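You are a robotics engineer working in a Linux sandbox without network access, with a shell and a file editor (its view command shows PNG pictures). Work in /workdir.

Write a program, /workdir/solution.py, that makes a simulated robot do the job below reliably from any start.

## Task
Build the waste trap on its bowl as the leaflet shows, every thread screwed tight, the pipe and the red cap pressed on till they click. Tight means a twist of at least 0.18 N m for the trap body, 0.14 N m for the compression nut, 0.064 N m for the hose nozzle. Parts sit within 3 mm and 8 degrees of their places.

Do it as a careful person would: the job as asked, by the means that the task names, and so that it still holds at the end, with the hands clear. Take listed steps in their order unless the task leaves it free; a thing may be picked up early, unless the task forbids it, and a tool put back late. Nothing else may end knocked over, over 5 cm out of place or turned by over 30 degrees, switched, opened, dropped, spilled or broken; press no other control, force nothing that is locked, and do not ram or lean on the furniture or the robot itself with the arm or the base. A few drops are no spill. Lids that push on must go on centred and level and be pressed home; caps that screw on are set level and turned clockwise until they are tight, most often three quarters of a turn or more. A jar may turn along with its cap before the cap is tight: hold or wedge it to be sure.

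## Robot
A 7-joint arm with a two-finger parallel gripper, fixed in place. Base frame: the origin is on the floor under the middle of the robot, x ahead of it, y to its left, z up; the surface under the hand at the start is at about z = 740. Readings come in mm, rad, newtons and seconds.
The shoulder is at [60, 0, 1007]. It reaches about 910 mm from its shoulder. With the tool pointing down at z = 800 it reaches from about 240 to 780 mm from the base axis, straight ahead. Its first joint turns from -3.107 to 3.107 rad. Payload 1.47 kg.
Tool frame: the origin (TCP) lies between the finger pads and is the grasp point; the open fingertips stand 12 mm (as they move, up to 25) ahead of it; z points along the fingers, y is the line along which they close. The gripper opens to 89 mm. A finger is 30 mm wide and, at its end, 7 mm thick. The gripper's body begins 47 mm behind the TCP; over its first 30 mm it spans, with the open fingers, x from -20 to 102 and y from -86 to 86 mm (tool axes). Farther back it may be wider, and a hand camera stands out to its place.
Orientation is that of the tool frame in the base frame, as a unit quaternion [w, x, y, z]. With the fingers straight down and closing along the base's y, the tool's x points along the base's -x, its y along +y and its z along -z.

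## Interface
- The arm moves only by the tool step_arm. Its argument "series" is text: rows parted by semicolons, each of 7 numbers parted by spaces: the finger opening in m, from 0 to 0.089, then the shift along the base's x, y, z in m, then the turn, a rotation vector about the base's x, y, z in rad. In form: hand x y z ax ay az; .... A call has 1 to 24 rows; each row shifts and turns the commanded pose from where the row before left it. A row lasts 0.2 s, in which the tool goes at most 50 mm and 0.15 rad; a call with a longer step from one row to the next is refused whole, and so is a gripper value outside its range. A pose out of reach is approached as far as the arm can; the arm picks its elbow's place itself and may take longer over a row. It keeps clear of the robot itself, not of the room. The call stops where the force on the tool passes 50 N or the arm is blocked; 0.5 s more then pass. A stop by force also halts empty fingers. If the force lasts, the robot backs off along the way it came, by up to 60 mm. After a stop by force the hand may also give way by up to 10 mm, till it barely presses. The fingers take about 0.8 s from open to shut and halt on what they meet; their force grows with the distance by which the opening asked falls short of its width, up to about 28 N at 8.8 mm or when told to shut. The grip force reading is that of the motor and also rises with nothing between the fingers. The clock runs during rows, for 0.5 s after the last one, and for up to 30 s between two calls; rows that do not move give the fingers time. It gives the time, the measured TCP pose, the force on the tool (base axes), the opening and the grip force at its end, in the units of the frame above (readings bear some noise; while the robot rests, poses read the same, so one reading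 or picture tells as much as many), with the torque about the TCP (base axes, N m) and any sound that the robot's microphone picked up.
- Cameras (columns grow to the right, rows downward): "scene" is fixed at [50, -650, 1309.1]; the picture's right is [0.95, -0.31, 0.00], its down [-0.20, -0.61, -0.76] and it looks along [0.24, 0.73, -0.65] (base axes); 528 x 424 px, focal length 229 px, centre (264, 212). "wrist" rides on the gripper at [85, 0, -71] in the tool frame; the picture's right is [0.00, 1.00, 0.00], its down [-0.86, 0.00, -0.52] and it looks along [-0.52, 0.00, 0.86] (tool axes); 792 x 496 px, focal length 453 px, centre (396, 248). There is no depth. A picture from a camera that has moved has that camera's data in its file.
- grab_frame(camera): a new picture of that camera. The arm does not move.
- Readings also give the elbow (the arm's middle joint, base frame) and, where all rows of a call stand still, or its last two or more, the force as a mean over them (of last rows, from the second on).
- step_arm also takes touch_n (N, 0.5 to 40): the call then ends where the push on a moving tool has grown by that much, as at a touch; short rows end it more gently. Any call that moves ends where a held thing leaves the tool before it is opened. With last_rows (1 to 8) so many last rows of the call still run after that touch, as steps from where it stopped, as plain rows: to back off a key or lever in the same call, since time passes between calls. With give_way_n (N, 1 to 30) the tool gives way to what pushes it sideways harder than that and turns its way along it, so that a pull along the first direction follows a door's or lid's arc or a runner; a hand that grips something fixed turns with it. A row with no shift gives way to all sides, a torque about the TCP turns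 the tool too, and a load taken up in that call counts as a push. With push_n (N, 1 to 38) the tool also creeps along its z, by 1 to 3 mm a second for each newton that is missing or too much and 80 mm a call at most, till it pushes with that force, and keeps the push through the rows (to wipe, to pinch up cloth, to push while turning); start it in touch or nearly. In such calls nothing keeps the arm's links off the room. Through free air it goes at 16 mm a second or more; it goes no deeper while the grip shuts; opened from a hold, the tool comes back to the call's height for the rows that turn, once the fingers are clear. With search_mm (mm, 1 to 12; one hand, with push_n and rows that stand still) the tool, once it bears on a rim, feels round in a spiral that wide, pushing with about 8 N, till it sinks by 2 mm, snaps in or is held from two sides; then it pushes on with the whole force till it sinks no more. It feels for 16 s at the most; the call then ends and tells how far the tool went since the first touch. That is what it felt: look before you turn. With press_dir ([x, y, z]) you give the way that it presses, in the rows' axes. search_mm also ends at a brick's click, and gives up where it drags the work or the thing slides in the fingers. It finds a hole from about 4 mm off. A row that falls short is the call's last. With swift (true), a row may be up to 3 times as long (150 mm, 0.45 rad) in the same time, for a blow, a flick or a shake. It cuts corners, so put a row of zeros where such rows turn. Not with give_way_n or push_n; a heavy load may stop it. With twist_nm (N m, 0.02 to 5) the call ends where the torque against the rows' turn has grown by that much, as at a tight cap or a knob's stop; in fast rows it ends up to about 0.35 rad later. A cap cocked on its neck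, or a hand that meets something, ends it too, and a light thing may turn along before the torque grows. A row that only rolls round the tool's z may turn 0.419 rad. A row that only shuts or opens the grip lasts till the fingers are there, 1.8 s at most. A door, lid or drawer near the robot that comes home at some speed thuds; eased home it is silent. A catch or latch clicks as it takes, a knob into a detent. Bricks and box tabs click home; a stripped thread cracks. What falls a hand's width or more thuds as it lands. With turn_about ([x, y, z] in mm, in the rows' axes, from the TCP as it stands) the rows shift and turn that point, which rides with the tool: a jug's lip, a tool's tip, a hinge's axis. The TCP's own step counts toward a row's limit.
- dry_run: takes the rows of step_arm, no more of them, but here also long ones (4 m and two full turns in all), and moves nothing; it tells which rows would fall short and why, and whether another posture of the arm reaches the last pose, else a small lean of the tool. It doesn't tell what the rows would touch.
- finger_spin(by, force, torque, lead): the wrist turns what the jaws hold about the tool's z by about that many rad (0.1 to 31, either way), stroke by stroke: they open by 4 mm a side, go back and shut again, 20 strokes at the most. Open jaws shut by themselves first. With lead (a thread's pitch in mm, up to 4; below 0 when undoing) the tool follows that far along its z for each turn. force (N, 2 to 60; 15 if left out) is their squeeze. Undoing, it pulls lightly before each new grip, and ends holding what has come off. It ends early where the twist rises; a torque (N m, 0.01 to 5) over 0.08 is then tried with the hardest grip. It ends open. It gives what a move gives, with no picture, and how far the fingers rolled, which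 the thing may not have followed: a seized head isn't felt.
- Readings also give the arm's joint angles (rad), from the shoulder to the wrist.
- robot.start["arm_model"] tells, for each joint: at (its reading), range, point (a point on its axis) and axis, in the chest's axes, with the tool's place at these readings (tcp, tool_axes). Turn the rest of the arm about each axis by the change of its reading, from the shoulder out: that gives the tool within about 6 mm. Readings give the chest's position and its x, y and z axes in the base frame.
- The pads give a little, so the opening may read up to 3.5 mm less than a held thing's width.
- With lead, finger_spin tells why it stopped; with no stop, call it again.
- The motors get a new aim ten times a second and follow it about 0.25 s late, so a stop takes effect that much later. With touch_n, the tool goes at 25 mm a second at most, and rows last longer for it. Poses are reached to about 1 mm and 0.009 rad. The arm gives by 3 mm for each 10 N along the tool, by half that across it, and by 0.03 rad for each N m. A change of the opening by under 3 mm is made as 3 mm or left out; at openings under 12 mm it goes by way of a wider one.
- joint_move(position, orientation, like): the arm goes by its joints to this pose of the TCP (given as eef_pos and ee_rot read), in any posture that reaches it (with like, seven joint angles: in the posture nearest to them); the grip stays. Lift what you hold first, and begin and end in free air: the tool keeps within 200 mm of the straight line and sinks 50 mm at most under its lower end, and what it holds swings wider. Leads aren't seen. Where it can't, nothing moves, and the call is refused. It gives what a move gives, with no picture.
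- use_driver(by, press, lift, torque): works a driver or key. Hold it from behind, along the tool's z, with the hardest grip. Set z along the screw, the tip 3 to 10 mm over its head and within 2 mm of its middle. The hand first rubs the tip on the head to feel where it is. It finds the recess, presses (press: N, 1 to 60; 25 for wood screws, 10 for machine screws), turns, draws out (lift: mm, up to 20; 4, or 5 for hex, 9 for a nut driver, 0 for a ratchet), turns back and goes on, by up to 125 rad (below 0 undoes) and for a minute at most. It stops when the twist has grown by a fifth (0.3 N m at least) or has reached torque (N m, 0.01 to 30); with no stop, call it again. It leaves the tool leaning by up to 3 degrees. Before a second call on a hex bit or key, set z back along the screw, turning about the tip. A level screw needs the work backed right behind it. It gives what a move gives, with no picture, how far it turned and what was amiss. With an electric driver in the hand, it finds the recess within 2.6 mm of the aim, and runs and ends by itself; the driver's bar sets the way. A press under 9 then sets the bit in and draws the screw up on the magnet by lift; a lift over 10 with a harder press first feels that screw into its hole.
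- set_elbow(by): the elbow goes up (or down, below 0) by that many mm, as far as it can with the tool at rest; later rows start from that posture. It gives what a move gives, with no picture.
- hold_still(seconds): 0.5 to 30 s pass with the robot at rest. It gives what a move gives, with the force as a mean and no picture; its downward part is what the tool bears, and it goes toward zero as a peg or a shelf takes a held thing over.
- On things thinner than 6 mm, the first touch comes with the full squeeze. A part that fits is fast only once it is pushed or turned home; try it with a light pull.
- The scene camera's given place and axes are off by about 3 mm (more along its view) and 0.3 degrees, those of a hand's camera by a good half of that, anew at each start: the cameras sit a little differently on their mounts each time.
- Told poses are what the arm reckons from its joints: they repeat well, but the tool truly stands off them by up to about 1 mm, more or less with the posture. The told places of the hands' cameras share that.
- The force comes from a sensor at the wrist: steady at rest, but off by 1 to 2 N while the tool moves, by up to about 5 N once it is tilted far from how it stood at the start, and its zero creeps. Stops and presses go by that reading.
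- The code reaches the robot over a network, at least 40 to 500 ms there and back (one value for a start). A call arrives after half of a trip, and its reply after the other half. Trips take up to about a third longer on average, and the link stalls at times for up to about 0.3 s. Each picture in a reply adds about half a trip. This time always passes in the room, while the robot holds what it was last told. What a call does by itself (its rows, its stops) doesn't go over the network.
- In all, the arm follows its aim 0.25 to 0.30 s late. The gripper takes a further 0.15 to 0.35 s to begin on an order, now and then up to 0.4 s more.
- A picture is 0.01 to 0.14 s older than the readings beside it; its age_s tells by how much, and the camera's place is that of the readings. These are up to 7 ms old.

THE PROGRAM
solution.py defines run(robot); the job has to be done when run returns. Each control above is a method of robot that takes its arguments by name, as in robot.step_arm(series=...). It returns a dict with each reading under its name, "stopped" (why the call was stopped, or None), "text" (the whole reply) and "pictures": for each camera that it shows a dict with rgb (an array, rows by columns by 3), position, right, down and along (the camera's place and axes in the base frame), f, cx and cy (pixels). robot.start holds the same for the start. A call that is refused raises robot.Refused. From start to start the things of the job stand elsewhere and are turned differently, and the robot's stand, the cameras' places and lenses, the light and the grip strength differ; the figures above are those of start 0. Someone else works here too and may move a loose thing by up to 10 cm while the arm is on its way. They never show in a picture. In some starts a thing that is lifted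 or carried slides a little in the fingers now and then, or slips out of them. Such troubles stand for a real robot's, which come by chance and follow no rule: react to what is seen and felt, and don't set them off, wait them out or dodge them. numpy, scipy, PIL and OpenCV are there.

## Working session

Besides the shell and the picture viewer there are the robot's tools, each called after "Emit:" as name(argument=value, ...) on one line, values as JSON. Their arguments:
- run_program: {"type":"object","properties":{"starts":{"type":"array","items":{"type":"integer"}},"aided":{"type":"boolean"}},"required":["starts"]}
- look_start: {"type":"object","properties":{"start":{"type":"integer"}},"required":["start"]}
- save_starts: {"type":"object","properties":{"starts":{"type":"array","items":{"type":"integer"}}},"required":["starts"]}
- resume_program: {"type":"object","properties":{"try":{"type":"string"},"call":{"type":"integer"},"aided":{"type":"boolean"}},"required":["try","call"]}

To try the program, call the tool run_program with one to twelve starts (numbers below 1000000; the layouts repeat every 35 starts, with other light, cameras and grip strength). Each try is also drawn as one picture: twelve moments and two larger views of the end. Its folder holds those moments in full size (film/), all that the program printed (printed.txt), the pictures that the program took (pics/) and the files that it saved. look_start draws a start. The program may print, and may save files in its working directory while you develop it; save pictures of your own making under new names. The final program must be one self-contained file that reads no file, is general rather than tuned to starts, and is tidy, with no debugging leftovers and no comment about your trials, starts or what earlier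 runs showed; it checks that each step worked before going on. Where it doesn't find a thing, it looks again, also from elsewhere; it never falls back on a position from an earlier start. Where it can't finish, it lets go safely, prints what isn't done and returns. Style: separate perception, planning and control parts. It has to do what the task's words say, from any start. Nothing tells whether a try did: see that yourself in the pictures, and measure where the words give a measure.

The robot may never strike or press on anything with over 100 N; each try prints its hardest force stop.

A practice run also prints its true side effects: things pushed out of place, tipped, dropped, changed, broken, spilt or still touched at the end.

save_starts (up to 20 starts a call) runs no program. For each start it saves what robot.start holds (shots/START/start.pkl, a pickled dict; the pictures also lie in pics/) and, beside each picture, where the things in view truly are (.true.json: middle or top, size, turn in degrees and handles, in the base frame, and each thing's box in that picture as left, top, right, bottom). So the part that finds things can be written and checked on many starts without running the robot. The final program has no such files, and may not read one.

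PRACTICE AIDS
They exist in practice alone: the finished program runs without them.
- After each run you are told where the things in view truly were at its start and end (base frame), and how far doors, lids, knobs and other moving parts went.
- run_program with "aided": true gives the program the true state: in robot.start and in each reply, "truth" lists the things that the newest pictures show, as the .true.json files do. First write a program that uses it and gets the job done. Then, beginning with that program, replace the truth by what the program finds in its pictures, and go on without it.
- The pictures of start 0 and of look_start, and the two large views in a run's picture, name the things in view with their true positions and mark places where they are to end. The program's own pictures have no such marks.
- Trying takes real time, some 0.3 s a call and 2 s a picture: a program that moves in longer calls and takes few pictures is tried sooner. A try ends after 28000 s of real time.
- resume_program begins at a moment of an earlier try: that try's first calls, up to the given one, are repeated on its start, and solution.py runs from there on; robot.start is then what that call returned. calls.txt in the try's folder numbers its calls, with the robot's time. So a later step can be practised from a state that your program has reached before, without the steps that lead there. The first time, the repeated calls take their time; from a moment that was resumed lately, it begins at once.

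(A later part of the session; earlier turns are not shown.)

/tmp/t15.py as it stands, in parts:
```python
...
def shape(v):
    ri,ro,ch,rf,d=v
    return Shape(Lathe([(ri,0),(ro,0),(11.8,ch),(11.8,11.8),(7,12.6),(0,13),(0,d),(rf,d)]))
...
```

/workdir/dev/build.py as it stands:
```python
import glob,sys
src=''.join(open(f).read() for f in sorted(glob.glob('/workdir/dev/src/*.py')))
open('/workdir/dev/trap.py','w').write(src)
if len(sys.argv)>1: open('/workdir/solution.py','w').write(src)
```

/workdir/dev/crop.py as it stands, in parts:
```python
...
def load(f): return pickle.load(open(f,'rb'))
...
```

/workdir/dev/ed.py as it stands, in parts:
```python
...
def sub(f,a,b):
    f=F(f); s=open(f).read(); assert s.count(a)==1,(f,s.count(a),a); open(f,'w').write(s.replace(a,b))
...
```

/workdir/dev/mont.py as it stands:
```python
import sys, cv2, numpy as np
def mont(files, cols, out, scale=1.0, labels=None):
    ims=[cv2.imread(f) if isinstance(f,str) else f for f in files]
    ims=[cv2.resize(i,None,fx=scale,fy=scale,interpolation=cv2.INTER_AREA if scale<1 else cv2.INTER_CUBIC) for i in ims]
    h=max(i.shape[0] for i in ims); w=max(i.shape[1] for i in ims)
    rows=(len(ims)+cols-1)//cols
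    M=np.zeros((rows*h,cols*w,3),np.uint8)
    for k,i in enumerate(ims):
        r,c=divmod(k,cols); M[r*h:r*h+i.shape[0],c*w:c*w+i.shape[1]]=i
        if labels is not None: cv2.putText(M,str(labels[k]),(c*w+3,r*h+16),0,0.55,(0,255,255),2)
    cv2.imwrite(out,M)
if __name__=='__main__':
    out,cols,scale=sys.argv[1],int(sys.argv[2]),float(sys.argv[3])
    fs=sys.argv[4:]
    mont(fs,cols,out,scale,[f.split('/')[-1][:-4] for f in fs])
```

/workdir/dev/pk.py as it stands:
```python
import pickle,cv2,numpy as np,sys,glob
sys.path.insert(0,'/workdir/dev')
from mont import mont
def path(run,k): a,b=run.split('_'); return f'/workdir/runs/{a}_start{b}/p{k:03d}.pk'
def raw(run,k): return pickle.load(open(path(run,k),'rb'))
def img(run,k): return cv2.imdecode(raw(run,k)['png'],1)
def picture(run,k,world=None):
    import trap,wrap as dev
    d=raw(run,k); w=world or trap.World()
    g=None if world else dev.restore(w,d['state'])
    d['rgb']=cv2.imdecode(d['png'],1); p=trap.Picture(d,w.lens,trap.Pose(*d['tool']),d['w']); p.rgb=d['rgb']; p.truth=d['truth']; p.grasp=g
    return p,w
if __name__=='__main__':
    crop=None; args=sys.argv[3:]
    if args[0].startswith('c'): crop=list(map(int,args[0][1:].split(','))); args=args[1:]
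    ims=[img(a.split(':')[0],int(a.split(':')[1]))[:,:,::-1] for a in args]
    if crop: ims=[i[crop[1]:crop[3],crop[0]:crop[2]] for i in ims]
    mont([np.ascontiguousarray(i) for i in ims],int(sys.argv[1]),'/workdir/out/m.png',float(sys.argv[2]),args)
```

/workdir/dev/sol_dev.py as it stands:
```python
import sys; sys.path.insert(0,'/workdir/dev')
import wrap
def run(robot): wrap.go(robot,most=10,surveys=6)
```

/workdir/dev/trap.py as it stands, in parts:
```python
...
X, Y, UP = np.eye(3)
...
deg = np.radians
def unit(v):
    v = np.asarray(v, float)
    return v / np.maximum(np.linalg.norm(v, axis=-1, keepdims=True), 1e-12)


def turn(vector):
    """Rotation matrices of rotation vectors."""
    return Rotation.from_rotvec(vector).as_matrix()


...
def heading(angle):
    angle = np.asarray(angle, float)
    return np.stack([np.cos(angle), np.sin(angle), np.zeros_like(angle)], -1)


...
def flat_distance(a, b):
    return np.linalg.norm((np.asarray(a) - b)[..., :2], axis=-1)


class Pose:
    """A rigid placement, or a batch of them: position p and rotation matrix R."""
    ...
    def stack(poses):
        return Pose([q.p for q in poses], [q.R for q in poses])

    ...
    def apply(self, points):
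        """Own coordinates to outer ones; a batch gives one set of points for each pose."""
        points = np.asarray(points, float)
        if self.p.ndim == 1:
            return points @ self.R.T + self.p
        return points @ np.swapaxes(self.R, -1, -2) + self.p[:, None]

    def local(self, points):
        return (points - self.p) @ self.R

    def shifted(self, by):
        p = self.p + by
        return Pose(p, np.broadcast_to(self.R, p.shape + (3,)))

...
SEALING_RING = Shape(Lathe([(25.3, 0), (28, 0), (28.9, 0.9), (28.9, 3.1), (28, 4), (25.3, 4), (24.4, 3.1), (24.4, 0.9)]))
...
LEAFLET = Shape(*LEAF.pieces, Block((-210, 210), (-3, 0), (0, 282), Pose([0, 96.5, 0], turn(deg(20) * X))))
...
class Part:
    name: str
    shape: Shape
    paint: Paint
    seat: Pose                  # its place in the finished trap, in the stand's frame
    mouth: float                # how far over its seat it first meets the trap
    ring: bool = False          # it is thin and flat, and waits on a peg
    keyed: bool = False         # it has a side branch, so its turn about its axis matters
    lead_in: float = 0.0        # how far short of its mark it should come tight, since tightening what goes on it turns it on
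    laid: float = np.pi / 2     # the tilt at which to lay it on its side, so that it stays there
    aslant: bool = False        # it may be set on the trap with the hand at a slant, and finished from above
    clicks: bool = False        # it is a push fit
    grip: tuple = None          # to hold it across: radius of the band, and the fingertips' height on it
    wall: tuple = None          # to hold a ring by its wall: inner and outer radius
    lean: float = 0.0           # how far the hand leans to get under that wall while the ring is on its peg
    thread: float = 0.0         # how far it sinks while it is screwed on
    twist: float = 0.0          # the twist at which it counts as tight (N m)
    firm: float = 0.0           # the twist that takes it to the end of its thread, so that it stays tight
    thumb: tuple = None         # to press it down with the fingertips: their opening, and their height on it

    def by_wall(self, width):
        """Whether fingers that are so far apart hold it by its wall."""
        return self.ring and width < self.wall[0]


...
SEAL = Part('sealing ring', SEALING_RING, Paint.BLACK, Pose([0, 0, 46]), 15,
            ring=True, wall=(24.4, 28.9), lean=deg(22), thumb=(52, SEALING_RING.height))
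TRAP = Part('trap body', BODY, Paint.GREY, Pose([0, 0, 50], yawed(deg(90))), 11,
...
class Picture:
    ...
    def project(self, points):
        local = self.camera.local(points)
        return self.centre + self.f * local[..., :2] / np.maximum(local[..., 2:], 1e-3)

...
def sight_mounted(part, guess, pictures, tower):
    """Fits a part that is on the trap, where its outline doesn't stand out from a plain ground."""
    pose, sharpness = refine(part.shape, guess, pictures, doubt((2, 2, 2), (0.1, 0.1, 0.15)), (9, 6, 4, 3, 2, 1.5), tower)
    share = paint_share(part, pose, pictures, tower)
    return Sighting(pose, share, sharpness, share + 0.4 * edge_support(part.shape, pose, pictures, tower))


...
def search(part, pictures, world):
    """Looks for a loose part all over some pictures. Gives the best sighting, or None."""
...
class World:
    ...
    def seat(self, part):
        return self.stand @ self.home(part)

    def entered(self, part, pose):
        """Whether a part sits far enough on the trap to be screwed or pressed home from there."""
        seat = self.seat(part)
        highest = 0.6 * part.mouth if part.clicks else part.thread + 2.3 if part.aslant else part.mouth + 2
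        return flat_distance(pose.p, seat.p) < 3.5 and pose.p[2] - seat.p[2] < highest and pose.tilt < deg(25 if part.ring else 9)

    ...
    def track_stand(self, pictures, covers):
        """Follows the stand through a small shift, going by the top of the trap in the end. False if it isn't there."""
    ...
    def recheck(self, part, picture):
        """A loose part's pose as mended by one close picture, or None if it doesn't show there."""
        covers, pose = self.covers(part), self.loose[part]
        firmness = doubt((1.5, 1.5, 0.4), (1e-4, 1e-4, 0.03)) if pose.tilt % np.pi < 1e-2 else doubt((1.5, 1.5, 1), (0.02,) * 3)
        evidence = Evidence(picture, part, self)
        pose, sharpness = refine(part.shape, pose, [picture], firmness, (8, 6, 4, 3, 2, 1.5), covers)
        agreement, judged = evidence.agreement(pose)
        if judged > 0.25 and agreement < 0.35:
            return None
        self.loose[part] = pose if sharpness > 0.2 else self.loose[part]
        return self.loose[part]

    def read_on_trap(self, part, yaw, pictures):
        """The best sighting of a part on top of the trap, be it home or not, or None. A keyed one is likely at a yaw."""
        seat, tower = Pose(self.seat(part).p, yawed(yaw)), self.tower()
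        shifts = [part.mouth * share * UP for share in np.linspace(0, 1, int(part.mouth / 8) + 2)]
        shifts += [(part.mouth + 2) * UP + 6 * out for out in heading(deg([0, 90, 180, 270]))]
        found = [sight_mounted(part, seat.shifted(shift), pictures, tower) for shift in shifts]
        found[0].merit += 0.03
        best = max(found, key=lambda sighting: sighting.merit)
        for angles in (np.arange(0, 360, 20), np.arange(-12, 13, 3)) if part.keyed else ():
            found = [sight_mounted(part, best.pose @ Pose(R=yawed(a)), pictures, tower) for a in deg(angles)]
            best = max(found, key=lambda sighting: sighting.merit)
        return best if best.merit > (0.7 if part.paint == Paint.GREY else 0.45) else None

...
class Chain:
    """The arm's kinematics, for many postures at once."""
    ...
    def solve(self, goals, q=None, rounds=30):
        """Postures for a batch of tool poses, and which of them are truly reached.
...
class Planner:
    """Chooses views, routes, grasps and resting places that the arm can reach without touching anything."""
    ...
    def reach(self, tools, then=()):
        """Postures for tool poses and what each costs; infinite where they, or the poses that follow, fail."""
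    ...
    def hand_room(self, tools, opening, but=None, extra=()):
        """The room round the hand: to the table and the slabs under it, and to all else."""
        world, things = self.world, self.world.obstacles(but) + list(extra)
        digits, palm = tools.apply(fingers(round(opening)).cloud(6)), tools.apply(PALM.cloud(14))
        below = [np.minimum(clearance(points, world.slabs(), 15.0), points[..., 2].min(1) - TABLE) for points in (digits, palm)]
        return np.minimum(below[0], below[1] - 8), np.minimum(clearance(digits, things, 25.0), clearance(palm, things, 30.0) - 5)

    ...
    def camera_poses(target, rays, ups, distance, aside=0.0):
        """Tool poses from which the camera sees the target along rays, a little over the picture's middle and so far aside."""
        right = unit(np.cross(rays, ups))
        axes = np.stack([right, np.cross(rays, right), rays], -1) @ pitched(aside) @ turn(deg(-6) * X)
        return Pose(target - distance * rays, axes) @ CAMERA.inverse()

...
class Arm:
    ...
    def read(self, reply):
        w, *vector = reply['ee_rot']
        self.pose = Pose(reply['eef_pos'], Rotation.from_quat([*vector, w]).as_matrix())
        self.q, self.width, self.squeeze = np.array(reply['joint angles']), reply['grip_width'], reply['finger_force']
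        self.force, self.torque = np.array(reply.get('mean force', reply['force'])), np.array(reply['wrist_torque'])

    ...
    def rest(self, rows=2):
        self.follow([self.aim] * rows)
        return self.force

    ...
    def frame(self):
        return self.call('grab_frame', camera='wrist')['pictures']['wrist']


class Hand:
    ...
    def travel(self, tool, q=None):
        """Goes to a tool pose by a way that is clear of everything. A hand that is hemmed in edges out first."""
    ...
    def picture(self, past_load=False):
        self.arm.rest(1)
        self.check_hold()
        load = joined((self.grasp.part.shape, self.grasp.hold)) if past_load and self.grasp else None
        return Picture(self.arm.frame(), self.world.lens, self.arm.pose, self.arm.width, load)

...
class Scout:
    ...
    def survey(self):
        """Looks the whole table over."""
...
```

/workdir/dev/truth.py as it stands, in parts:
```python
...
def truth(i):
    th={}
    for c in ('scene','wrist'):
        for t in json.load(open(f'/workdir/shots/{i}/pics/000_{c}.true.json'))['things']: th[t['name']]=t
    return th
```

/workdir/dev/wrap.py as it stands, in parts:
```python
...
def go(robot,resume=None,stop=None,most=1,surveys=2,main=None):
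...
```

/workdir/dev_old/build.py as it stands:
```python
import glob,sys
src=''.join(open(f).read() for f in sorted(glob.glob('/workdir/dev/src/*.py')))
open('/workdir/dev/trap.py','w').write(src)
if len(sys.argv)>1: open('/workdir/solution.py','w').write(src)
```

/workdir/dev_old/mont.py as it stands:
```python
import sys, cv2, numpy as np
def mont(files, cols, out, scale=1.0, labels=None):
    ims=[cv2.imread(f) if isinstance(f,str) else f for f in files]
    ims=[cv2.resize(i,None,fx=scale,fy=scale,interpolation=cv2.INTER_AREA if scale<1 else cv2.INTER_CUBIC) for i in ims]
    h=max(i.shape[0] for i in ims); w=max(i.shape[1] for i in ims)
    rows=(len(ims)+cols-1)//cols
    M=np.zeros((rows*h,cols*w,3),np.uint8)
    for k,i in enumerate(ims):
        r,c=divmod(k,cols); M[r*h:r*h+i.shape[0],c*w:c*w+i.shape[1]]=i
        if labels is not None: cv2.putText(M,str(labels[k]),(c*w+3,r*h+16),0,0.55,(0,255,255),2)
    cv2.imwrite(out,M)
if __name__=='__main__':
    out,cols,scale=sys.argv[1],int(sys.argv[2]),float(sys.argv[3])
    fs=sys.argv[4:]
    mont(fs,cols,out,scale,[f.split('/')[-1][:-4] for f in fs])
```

View /workdir/out/m.png

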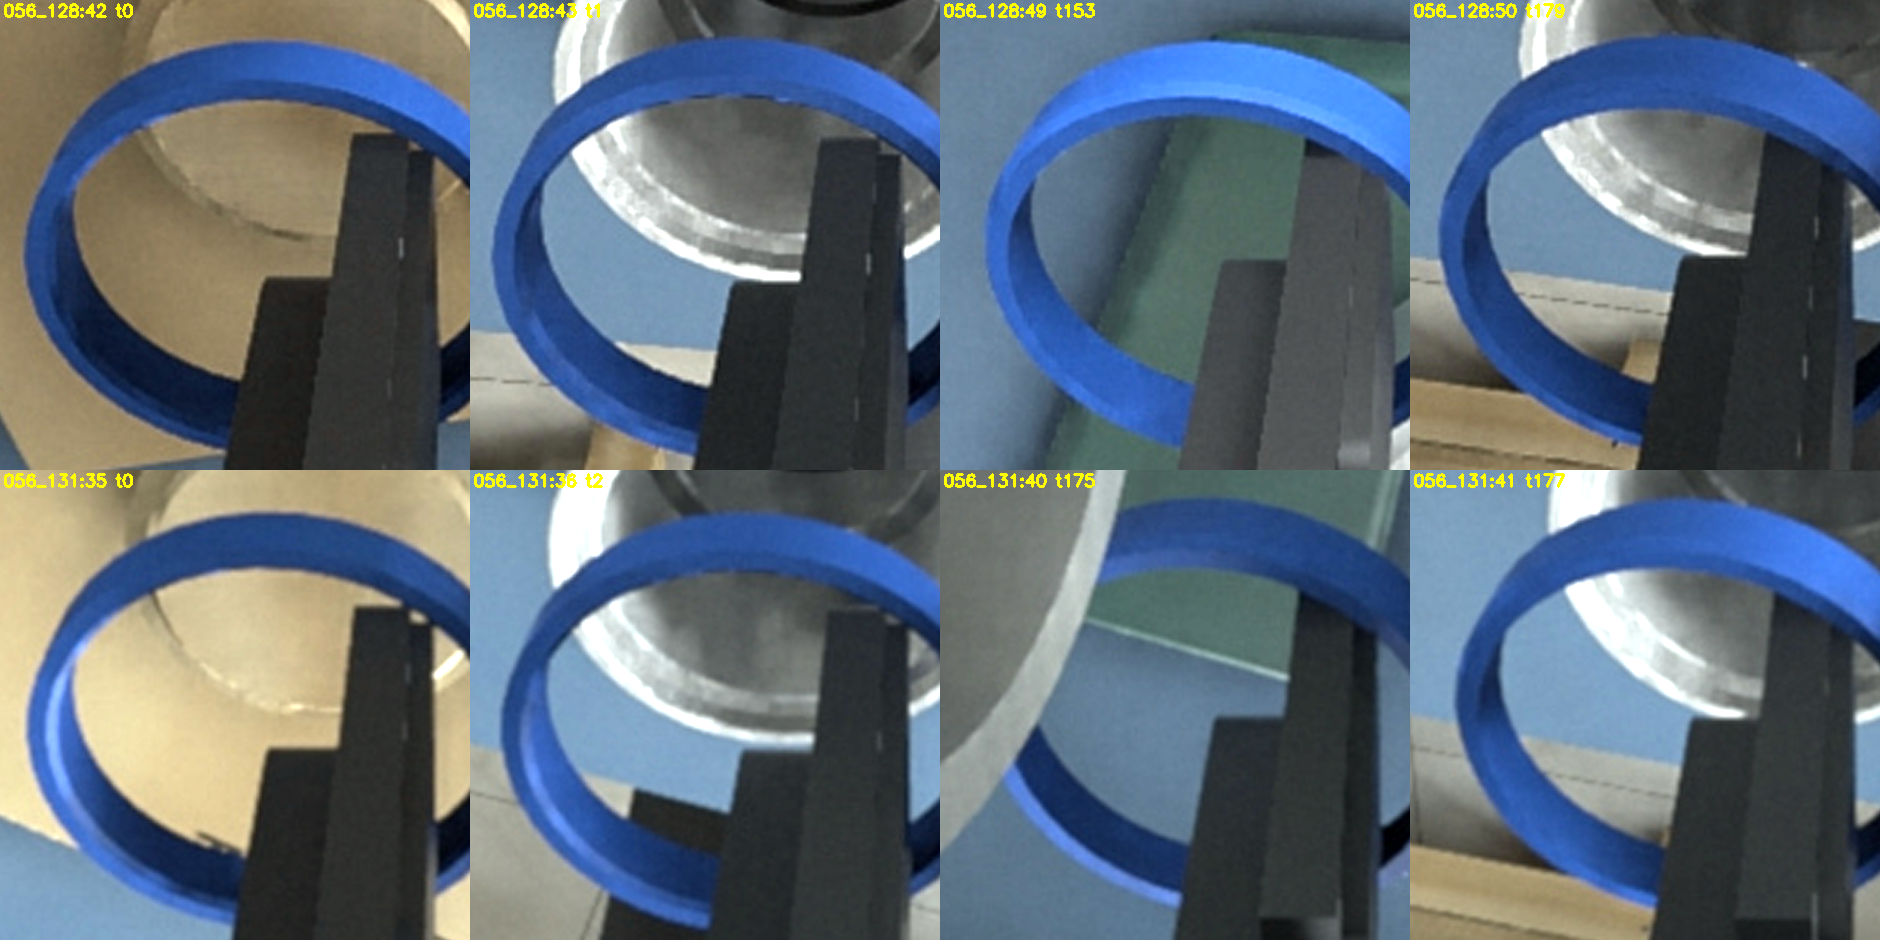

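```bash
cd /workdir; tail -12 runs/057_start8/log.txt | cut -c1-200; grep -n "class Block" -A25 dev/src/10_shapes.py | head -50
```

```text
#32 joint  p=[ 425.3 -209.9 1111.2] tl=13.2 j7=0.01 F=[ 0.  -0.2  0.1] T=[0.02, 0.01, 0.02] w=88.7/89 ff=0.0 
#33 step_1  p=[ 424.6 -210.7 1111.3] tl=13.2 j7=0.00 F=[-0.  -0.1 -0. ] T=[-0.01, -0.02, 0.02] w=88.7/89 ff=0.0 
==   read_layout([pic1 pic2 pic3 pic4 ..] 88.7) -> True  cpu3
==   search(inlet pipe [pic1 pic2 pic3 pic4 ..]) -> S(<[606.6 179.9 753.7] t3.7 y131.6> o0.87 s0.63 m1.13) mid[587.9 200.2 797.1] true@0:[587.0, 200.0, 797.0] t3 y-49.0 z[749.0, 844.0] cpu9
==   search(trap body [pic1 pic2 pic3 pic4 ..]) -> S(<[309.8 608.4 752.7] t0.0 y149.9> o0.90 s0.50 m1.26) mid[298.5 615.  787.7] true@0:[298.0, 614.0, 787.0] t0 y60.0 z[752.0, 822.0] cpu11
==   search(compression nut [pic1 pic2 pic3 pic4 ..]) -> S(<[121.6 666.4 752.6] t0.0 y8.4> o0.89 s0.64 m1.53) mid[121.7 666.4 761.6] true@0:[121.0, 666.0, 761.0] t0 y-167.0 z[752.0, 770.0]
==   search(hose nozzle [pic1 pic2 pic3 pic4 ..]) -> S(<[610.1  84.3 752.1] t0.0 y7.4> o0.81 s0.59 m1.30) mid[610.1  84.3 769.1] true@0:[609.0, 84.0, 769.0] t0 y-46.0 z[752.0, 786.0]
==   search(red cap [pic1 pic2 pic3 pic4 ..]) -> S(<[553.9 325.7 752. ] t0.0 y-4.9> o0.99 s0.82 m1.34) mid[553.9 325.7 758.5] true@1:[553.0, 325.0, 758.0] t0 y-112.0 z[752.0, 765.0]
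==   search(sealing ring [pic1 pic2 pic3 pic4 ..]) -> S(<[162.8 489.9 765.5] t0.0 y-0.5> o0.82 s0.67 m1.69) mid[163.  489.9 767.5] true@0:[162.0, 489.0, 768.0] t0 y-41.0 z[766.0, 770.0]
==   search(flat washer [pic1 pic2 pic3 pic4 ..]) -> S(<[520.3  72.8 766. ] t0.0 y-9.2> o0.90 s0.78 m1.59) mid[520.3  72.8 768. ] true@0:[520.0, 72.0, 768.0] t0 y-49.0 z[766.0, 770.0]
==   search(compression washer [pic1 pic2 pic3 pic4 ..]) -> S(<[ 87.1 555.6 766. ] t0.0 y6.4> o0.94 s0.60 m1.68) mid[ 87.1 555.6 769.5] true@0:[87.0, 555.0, 769.0] t0 y-41.0 z[766.0, 773.0]
== END t=39 cpu=35
90:class Block:
91-    """A box that spans the given ranges of its frame's x, y and z."""
92-
93-    def __init__(self, xs, ys, zs, frame=None):
94-        spans = np.array([xs, ys, zs], float)
95-        self.frame = (frame or Pose()) @ Pose(spans.mean(1))
96-        self.half = np.abs(spans[:, 1] - spans[:, 0]) / 2
97-
98-    def cloud(self, spacing):
99-        ticks = [np.linspace(-h, h, int(np.ceil(2 * h / spacing)) + 1) for h in self.half]
100-        grid = np.stack(np.meshgrid(*ticks), -1).reshape(-1, 3)
101-        return self.frame.apply(grid[np.any(np.abs(grid) > self.half - 1e-6, 1)])
102-
103-    def distance(self, points):
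104-        return box_distance(*np.moveaxis(np.abs(self.frame.local(points)) - self.half, -1, 0))
105-
106-    def edges(self, eye, spacing):
107-        eye, axes, found = self.frame.local(eye), np.eye(3), []
108-        for k, s1, s2 in itertools.product(range(3), (-1, 1), (-1, 1)):
109-            n1, n2 = s1 * axes[k - 1], s2 * axes[k - 2]
110-            middle = (n1 + n2) * self.half
111-            if max(n1 @ (eye - middle), n2 @ (eye - middle)) > 0:
112-                count = int(2 * self.half[k] / spacing)
113-                points = middle + np.outer((np.arange(count) + 0.5) / max(count, 1) * 2 - 1, axes[k] * self.half)
114-                found.append((points, np.tile(axes[k], (count, 1)), np.tile(unit(n1 + n2), (count, 1))))
115-        points, tangents, normals = (np.concatenate(column) for column in zip(*found))
```

```bash
cd /workdir; cat > dev/leaf.py <<'E'
from trap import *
def plan(w,planner):
    L=w.leaflet[0][1]; faces=[L@p.frame for p in LEAFLET.pieces]
    F=min(faces,key=lambda f: np.hypot(*f.p[:2])); n=F.R[:,1]*np.sign(F.R[2,1]); out=[]
    for z in (65,-65):
        for x in (-130,0,130):
            t=F.apply([x,0,z]); ok=None
            for dip,dist,up in itertools.product((0.25,0.5,0.8,1.2),(200,240),(-1,1)):
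                tool=planner.camera_poses(t,unit(-n-dip*UP),up*UP,dist); T=Pose.stack([tool]); q,cost=planner.reach(T)
                if np.isfinite(cost[0]) and min(planner.hand_room(T,89))[0]>8: ok=(tool,q[0],dip,dist,up); break
            if ok: out.append(ok)
    return out
E
python3 - <<'E'
import sys,pickle; sys.path.insert(0,'/workdir/dev')
import wrap as dev, leaf
from pk import picture
from trap import *
p,w=picture('054_78',14)
pl=Planner(Chain(pickle.load(open('/workdir/shots/8/start.pkl','rb'))),w)
print([o[2:] for o in leaf.plan(w,pl)])
E
cat > solution.py <<'E'
import sys; sys.path.insert(0,'/workdir/dev')
import wrap as dev, cv2, leaf
from trap import *
def main(job):
    job.scout.survey()
    for k,(tool,q,*_) in enumerate(leaf.plan(job.world,job.planner)):
        try: job.hand.travel(tool,q)
        except Setback: continue
        job.arm.rest(2); cv2.imwrite(f'leaf{k}.png',job.arm.frame()['rgb'][...,::-1])
def run(robot): dev.go(robot,main=main)
E
```

```text
[]
```

```bash
cd /workdir; python3 - <<'E'
import sys,pickle; sys.path.insert(0,'/workdir/dev')
import wrap as dev, leaf
from pk import picture
from trap import *
p,w=picture('054_78',14)
planner=Planner(Chain(pickle.load(open('/workdir/shots/8/start.pkl','rb'))),w)
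L=w.leaflet[0][1]; faces=[L@p.frame for p in LEAFLET.pieces]; print([f.p for f in faces],[f.R[:,1] for f in faces])
F=min(faces,key=lambda f: np.hypot(*f.p[:2])); n=F.R[:,1]*np.sign(F.R[2,1]); print(n)
for dip,dist,up in itertools.product((0.25,0.8,1.2),(200,260,320),(-1,1)):
    tool=planner.camera_poses(F.p,unit(-n-dip*UP),up*UP,dist); T=Pose.stack([tool]); q,cost=planner.reach(T); print(dip,dist,up,tool.p,planner.chain.solve(T)[1],np.round(q[0],2),cost,planner.hand_room(T,89))
E
```

```text
[array([532.5, 555.6, 872. ]), array([603.6, 616.7, 872. ])] [array([ 0.7,  0.6, -0.3]), array([0.7, 0.6, 0.3])]
[-0.7 -0.6  0.3]
0.25 200 -1 [487.5 517.  964.7] [ True] [ 1.   0.3 -0.1  1.8 -0.2  0.4 -2.8] [inf] (array([7.]), array([25.]))
0.25 200 1 [449.6 484.4 885.5] [ True] [ 1.1  0.8 -0.1  2.2  0.3 -1.3  0. ] [0.2] (array([7.]), array([25.]))
0.25 260 -1 [449.  483.9 996.7] [ True] [ 0.9  0.2 -0.   2.  -0.2  0.4 -2.8] [inf] (array([7.]), array([25.]))
0.25 260 1 [411.1 451.4 917.5] [ True] [ 1.4  0.7 -0.3  2.4  0.4 -1.3  0.2] [0.] (array([7.]), array([25.]))
0.25 320 -1 [ 410.4  450.8 1028.7] [ True] [ 0.9 -0.   0.   2.1 -0.2  0.5 -2.7] [0.2] (array([7.]), array([25.]))
0.25 320 1 [372.6 418.3 949.4] [ True] [ 1.1 -0.  -0.   2.6 -2.7  0.9  2.9] [inf] (array([7.]), array([25.]))
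0.8 200 -1 [511.9 537.9 978.7] [ True] [ 0.9  0.6 -0.   1.2 -0.   1.1 -3. ] [inf] (array([7.]), array([25.]))
0.8 200 1 [457.  490.8 919.2] [ True] [ 1.2  0.5 -0.2  2.3  0.4 -0.7 -0.1] [0.] (array([7.]), array([25.]))
0.8 260 -1 [ 483.   513.1 1025. ] [ True] [ 0.9  0.5 -0.   1.3 -0.   1.1 -2.9] [inf] (array([7.]), array([25.]))
0.8 260 1 [428.1 466.  965.5] [ True] [ 0.8  0.1  0.1  2.2 -2.5  0.3  2.6] [0.8] (array([7.]), array([25.]))
0.8 320 -1 [ 454.1  488.3 1071.3] [ True] [ 0.9  0.3 -0.   1.4 -0.1  1.2 -2.9] [inf] (array([7.]), array([25.]))
0.8 320 1 [ 399.2  441.2 1011.8] [ True] [ 1.  -0.1 -0.1  2.3 -2.3  0.2  2.4] [0.7] (array([7.]), array([25.]))
1.2 200 -1 [523.5 547.9 981.4] [False] [ 0.9  1.1 -0.   0.4 -0.   1.6 -3. ] [inf] (array([7.]), array([25.]))
1.2 200 1 [462.8 495.8 932.7] [ True] [ 1.3  0.4 -0.3  2.2  0.4 -0.4 -0.1] [0.] (array([7.]), array([25.]))
1.2 260 -1 [ 499.8  527.6 1032.7] [ True] [ 0.9  0.8 -0.   0.7 -0.   1.5 -3. ] [inf] (array([7.]), array([25.]))
1.2 260 1 [439.1 475.5 983.9] [ True] [ 0.8  0.1  0.   2.1 -2.   0.1  2.1] [0.6] (array([7.]), array([25.]))
1.2 320 -1 [ 476.1  507.2 1083.9] [ True] [ 0.9  0.7 -0.   0.8 -0.   1.6 -3. ] [inf] (array([7.]), array([25.]))
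1.2 320 1 [ 415.4  455.1 1035.2] [ True] [ 0.8 -0.1  0.   2.2 -1.6  0.1  1.6] [0.4] (array([7.]), array([25.]))
```

```bash
cd /workdir; sed -i 's/min(planner.hand_room(T,89))\[0\]>8/planner.hand_room(T,89)[1][0]>15/; s/(0.25,0.5,0.8,1.2),(200,240),(-1,1)/(0.8,1.2,0.5),(200,240),(1,-1)/' dev/leaf.py; cat dev/leaf.py | tail -6
```

```text
            t=F.apply([x,0,z]); ok=None
            for dip,dist,up in itertools.product((0.8,1.2,0.5),(200,240),(1,-1)):
                tool=planner.camera_poses(t,unit(-n-dip*UP),up*UP,dist); T=Pose.stack([tool]); q,cost=planner.reach(T)
                if np.isfinite(cost[0]) and planner.hand_room(T,89)[1][0]>15: ok=(tool,q[0],dip,dist,up); break
            if ok: out.append(ok)
    return out
```

Emit:
run_program(starts=[8], aided=true)

```text
start 8: the program ran to its end; ended at 104 s after 62 calls; force stops 0; side effects: none; picture: runs/058_start8/film.png
truly, at the start (base frame, mm): trap bowl stand middle [358.0, 354.0, 770.0], turned 7.0 degrees; sealing ring middle [162.0, 489.0, 768.0], turned -41.0 degrees; compression washer middle [87.0, 555.0, 769.0], turned -41.0 degrees; flat washer middle [520.0, 72.0, 768.0], turned -49.0 degrees; trap body middle [298.0, 614.0, 787.0], turned 60.0 degrees; compression nut middle [121.0, 666.0, 761.0], turned -167.0 degrees; inlet pipe middle [587.0, 200.0, 797.0], turned -49.0 degrees; hose nozzle middle [609.0, 84.0, 769.0], turned -46.0 degrees; blanking cap middle [553.0, 325.0, 758.0], turned -112.0 degrees; trap leaflet middle [567.0, 585.0, 873.0], turned -49.0 degrees; inlet parts board middle [533.0, 164.0, 759.0], turned -49.0 degrees
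truly, at the end (base frame, mm): trap bowl stand middle [358.0, 354.0, 770.0], turned 7.0 degrees; sealing ring middle [162.0, 489.0, 768.0], turned -41.0 degrees; compression washer middle [87.0, 555.0, 769.0], turned -41.0 degrees; trap body middle [298.0, 614.0, 787.0], turned 60.0 degrees; compression nut middle [121.0, 666.0, 761.0], turned -167.0 degrees; inlet pipe middle [587.0, 200.0, 797.0], turned -49.0 degrees; hose nozzle middle [609.0, 84.0, 769.0], turned -46.0 degrees; blanking cap middle [553.0, 325.0, 758.0], turned -112.0 degrees; trap leaflet middle [567.0, 585.0, 873.0], turned -49.0 degrees; inlet parts board middle [533.0, 164.0, 759.0], turned -49.0 degrees; trap parts board middle [171.0, 575.0, 754.0], turned -41.0 degrees; worktop joint sample thumb wheel middle [826.0, 699.0, 833.0], turned to 0.0 degrees (shut 0.0, open 1080.0)
truly, parts that move: worktop joint sample thumb wheel turns from 0 (shut) to 1080 (open) degrees: 0 at the start, 0 to 0 on the way, 0 at the end
```

```bash
cd /workdir; cp dev/sol_dev.py solution.py; python3 - <<'E'
import sys,glob,cv2; sys.path.insert(0,'dev')
from mont import mont
fs=sorted(glob.glob('runs/058_start8/leaf*.png')); print(fs)
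mont([cv2.imread(f)[...,::-1].copy() for f in fs],3,'out/m.png',0.85,fs)
E
```

```text
['runs/058_start8/leaf0.png', 'runs/058_start8/leaf1.png', 'runs/058_start8/leaf2.png', 'runs/058_start8/leaf3.png', 'runs/058_start8/leaf4.png', 'runs/058_start8/leaf5.png']
```

View /workdir/out/m.png

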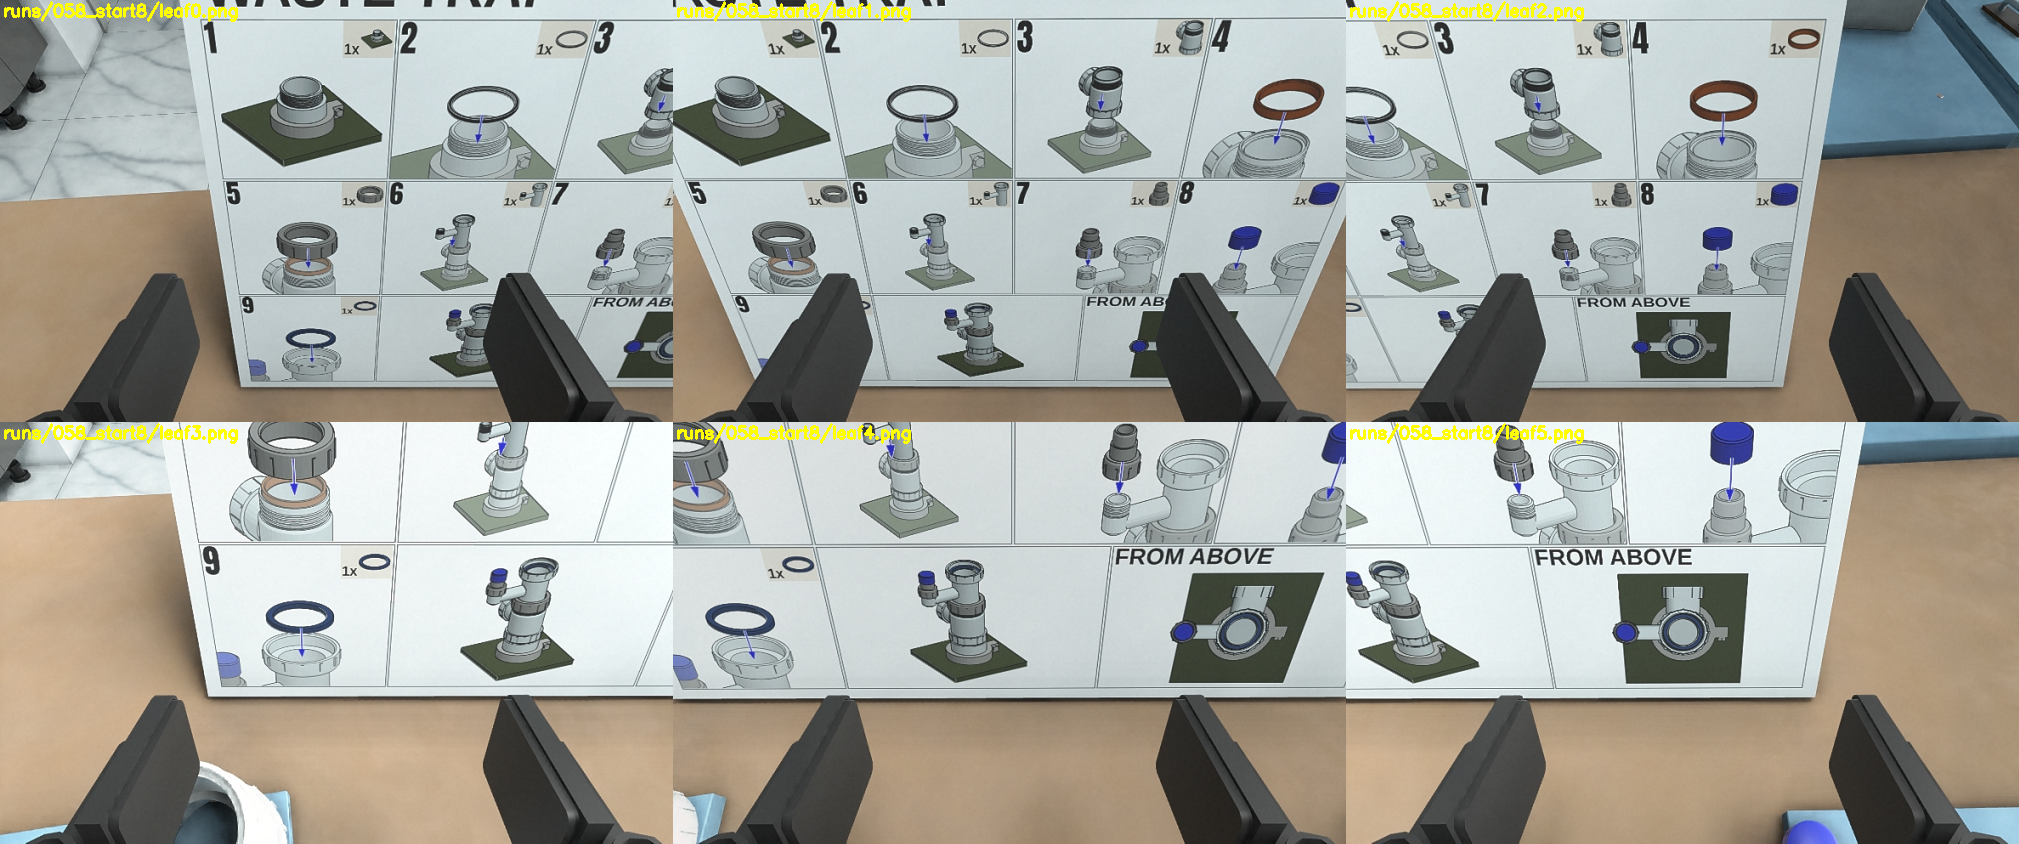

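```bash
cd /workdir; cp -r dev/src dev/src_v8; cat dev/ed.py; python3 - <<'E'
import sys; sys.path.insert(0,'dev')
from ed import *
sub('28','''        found = [sight_mounted(part, seat.shifted(shift), pictures, tower) for shift in shifts]
''','''        guesses = [seat.shifted(shift) for shift in shifts]
        for tilt, aside, rise in part.snags:
            guesses += [Pose(seat.p + aside * out + rise * UP, turn(tilt * np.cross(UP, out)))
                        for out in heading(np.linspace(0, 2 * np.pi, int(28 * tilt), endpoint=False))]
        found = [sight_mounted(part, guess, pictures, tower) for guess in guesses]
''')
sub('15','''    thumb: tuple = None         # to press it down with the fingertips: their opening, and their height on it
''','''    thumb: tuple = None         # to press it down with the fingertips: their opening, and their height on it
    snags: tuple = ()           # how it may catch on the trap: tilted so far, so far aside and so far over its seat
''')
sub('15','''lean=deg(22), thumb=(52, SEALING_RING.height))''','''lean=deg(22), thumb=(52, SEALING_RING.height),
            snags=((deg(16), 1, 8.5), (deg(52), 13.5, 4)))''')
sub('28','''        if judged > 0.25 and agreement < 0.35:
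            return None''','''        if judged > 0.25 and agreement < 0.35 and sharpness < 0.45:
            return None''')
E
python3 dev/build.py; cat > /tmp/h4.py <<'E'
import sys,re,glob,os,pickle,time; sys.path.insert(0,'/workdir/dev')
import wrap as dev, trap, cv2
from pk import picture
from trap import *
cases=[]
for log in sorted(glob.glob('/workdir/runs/0[45][0-9]_start*/log.txt')):
    run=os.path.basename(os.path.dirname(log)).replace('_start','_'); L=open(log).read().split('\n')
    files=sorted(glob.glob(os.path.dirname(log)+'/p*.pk')); ns=None
    for i,l in enumerate(L):
        m=re.search(r'inspect\(sealing ring\) #(\d+)',l)
        if m:
            if ns is None: ns=[(pickle.load(open(f,'rb'))['n'],int(f[-6:-3])) for f in files[:100]]
            ks=[k for n,k in ns if n>int(m.group(1))][:2]
            if len(ks)==2: cases.append((run,*ks))
half=int(sys.argv[1]); part=SEAL
for run,a,b in cases[half::2]:
    p,w=picture(run,a); P=[p,picture(run,b,w)[0]]
    if SEAL not in w.perched: continue
    if not w.track_stand(P,[(part.shape,w.stand@w.perched[part])]): continue
    w.perched.pop(SEAL)
    tr=P[1].truth['sealing ring']; c=np.array(tr['centre']); t0=time.time()
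    s=w.read_on_trap(part,0,P); E=lambda s: np.linalg.norm(s.pose.apply(part.shape.middle)-c)
    print(run,a,f"true t{tr['tilt']} d{flat_distance(c,w.stand.p):.0f} z{c[2]}",'|',s and f'e{E(s):.1f} t{np.degrees(s.pose.tilt):.0f} o{s.outline:.2f} s{s.sharpness:.2f} m{s.merit:.2f} entered {w.entered(part,s.pose)} {time.time()-t0:.1f}s',flush=True)
E
(python3 /tmp/h4.py 0 > /tmp/h2_0.txt 2>&1 & python3 /tmp/h4.py 1 > /tmp/h2_1.txt 2>&1; wait); sort /tmp/h2_?.txt
```

```text
D='/workdir/dev/src/'
import glob
def F(k): return k if '/' in k else glob.glob(D+k+'_*.py')[0]
def sub(f,a,b):
    f=F(f); s=open(f).read(); assert s.count(a)==1,(f,s.count(a),a); open(f,'w').write(s.replace(a,b))
def between(f,a,b,new):
    f=F(f); s=open(f).read(); i=s.index(a); j=s.index(b,i) if b else len(s); open(f,'w').write(s[:i]+new+s[j:])
044_18 20 true t0 d1 z788.0 | e0.8 t4 o0.60 s0.47 m0.82 entered True 2.0s
044_19 16 true t46 d30 z788.0 | None
044_19 44 true t46 d30 z788.0 | None
044_20 20 true t0 d1 z788.0 | e0.4 t4 o0.64 s0.50 m0.90 entered True 1.9s
044_21 18 true t0 d1 z788.0 | e1.1 t2 o0.45 s0.41 m0.62 entered True 1.9s
044_22 19 true t0 d1 z788.0 | e0.9 t3 o0.53 s0.50 m0.76 entered True 1.9s
044_23 18 true t0 d1 z788.0 | e1.6 t3 o0.57 s0.48 m0.80 entered True 1.9s
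044_24 22 true t0 d1 z788.0 | e1.1 t2 o0.51 s0.54 m0.81 entered True 1.9s
044_25 21 true t0 d2 z788.0 | e1.5 t2 o0.57 s0.50 m0.83 entered True 1.8s
044_27 18 true t0 d1 z788.0 | e0.4 t2 o0.43 s0.46 m0.64 entered True 1.8s
044_28 18 true t0 d1 z788.0 | e0.5 t4 o0.61 s0.49 m0.85 entered True 1.9s
053_1 17 true t59 d41 z777.0 | None
053_1 45 true t59 d41 z777.0 | None
053_1 73 true t59 d41 z777.0 | None
053_10 16 true t51 d16 z791.0 | e1.3 t52 o0.63 s0.46 m0.90 entered False 1.9s
053_10 25 true t70 d30 z779.0 | None
053_10 33 true t0 d1 z788.0 | e1.0 t2 o0.63 s0.46 m0.86 entered True 1.8s
053_26 20 true t56 d42 z776.0 | None
053_26 29 true t0 d1 z788.0 | e0.6 t2 o0.62 s0.46 m0.81 entered True 1.9s
053_30 17 true t25 d57 z760.0 | None
053_30 25 true t0 d0 z788.0 | e0.8 t2 o0.58 s0.54 m0.85 entered True 1.9s
053_7 23 true t0 d1 z788.0 | e1.0 t2 o0.60 s0.47 m0.82 entered True 1.9s
054_70 19 true t0 d0 z788.0 | e0.5 t4 o0.67 s0.52 m0.95 entered True 2.0s
054_72 18 true t0 d1 z788.0 | e0.6 t3 o0.68 s0.50 m0.92 entered True 1.9s
054_73 22 true t0 d0 z788.0 | e1.1 t4 o0.63 s0.53 m0.90 entered True 1.9s
054_75 18 true t0 d1 z788.0 | e0.7 t4 o0.55 s0.46 m0.76 entered True 1.8s
054_76 17 true t70 d30 z779.0 | None
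054_76 37 true t0 d2 z788.0 | e1.2 t2 o0.46 s0.47 m0.68 entered True 1.9s
054_78 18 true t0 d0 z788.0 | e0.6 t3 o0.51 s0.50 m0.74 entered True 1.9s
054_79 18 true t19 d3 z797.0 | e1.1 t16 o0.39 s0.40 m0.57 entered True 1.9s
054_81 18 true t0 d1 z788.0 | e0.9 t3 o0.56 s0.46 m0.77 entered True 1.8s
055_101 18 true t0 d1 z788.0 | e1.3 t4 o0.56 s0.46 m0.78 entered True 1.8s
055_102 20 true t14 d1 z796.0 | e8.1 t3 o0.62 s0.43 m0.79 entered True 1.8s
055_82 18 true t0 d1 z788.0 | e0.7 t2 o0.60 s0.58 m0.94 entered True 1.8s
055_83 21 true t0 d0 z788.0 | e0.9 t2 o0.54 s0.44 m0.74 entered True 1.8s
055_84 17 true t0 d0 z788.0 | e1.4 t4 o0.63 s0.47 m0.86 entered True 1.8s
055_84 20 true t0 d0 z788.0 | e0.8 t4 o0.66 s0.49 m0.90 entered True 1.9s
055_85 17 true t0 d1 z788.0 | e0.8 t3 o0.64 s0.50 m0.88 entered True 1.9s
055_85 20 true t0 d1 z788.0 | e0.4 t3 o0.63 s0.49 m0.87 entered True 2.0s
055_86 18 true t0 d2 z788.0 | e1.3 t3 o0.56 s0.43 m0.74 entered True 1.9s
055_87 18 true t0 d2 z788.0 | e0.9 t3 o0.46 s0.47 m0.69 entered True 2.0s
055_91 18 true t0 d1 z788.0 | e0.7 t3 o0.67 s0.56 m0.98 entered True 1.8s
055_97 18 true t0 d1 z788.0 | e0.4 t2 o0.42 s0.46 m0.64 entered True 2.0s
055_98 19 true t0 d1 z788.0 | e0.4 t3 o0.67 s0.51 m0.93 entered True 1.8s
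055_99 17 true t12 d1 z796.0 | e1.4 t12 o0.51 s0.43 m0.72 entered True 1.9s
055_99 21 true t0 d0 z788.0 | e0.9 t3 o0.60 s0.52 m0.86 entered True 1.8s
056_106 31 true t0 d2 z788.0 | e1.0 t2 o0.62 s0.53 m0.89 entered True 1.9s
056_109 20 true t64 d38 z778.0 | None
056_109 36 true t0 d1 z788.0 | e0.2 t3 o0.47 s0.48 m0.71 entered True 1.9s
056_112 17 true t51 d16 z791.0 | e0.7 t51 o0.67 s0.49 m1.00 entered False 1.8s
056_112 23 true t52 d15 z791.0 | e2.2 t53 o0.42 s0.47 m0.67 entered False 1.9s
056_112 55 true t52 d15 z791.0 | e1.4 t51 o0.36 s0.50 m0.70 entered False 1.8s
056_112 87 true t52 d15 z791.0 | e1.2 t52 o0.42 s0.44 m0.71 entered False 1.9s
056_115 30 true t0 d2 z788.0 | e1.1 t4 o0.51 s0.43 m0.70 entered True 1.7s
056_127 17 true t67 d34 z778.0 | None
056_127 25 true t0 d0 z788.0 | e1.1 t4 o0.52 s0.44 m0.70 entered True 1.7s
056_128 17 true t58 d42 z777.0 | None
056_128 25 true t0 d2 z788.0 | e0.8 t3 o0.63 s0.47 m0.83 entered True 1.7s
056_131 23 true t0 d1 z788.0 | e0.7 t4 o0.52 s0.45 m0.70 entered True 1.8s
056_135 23 true t0 d1 z788.0 | e1.4 t2 o0.67 s0.48 m0.89 entered True 1.8s
```

```bash
cd /workdir; cat > /tmp/h7.py <<'E'
import sys,pickle; sys.path.insert(0,'/workdir/dev')
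import wrap as dev, trap, cv2
from pk import picture
from mont import mont
from trap import *
ims=[];lab=[]
for run,ks in (('055_102',(19,20,21)),('054_79',(18,19)),('055_99',(17,18)),('055_98',(19,))):
  for k in ks:
    p,w=picture(run,k); t=p.truth['sealing ring']; c=p.project(np.array(t['centre'])); r=int(38*p.f/p.camera.local(np.array(t['centre']))[2])
    M=np.array([[1,0,r-c[0]],[0,1,r-c[1]]])*(235/r); im=cv2.warpAffine(p.rgb[...,::-1].copy(),M,(470,470),flags=cv2.INTER_CUBIC); 
    pts=p.project(w.seat(SEAL).apply(26.6*heading(deg(np.arange(0,360,10)))+2*UP))
    for q in pts@M[:,:2].T+M[:,2]: cv2.circle(im,tuple(map(int,q)),2,(255,0,0),-1)
    ims.append(im); lab.append(f"{run}:{k} t{t['tilt']} {t['foot_top_z']}")
mont(ims,4,'/workdir/out/m.png',1,lab)
E
python3 /tmp/h7.py
```

```text
(no output)
```

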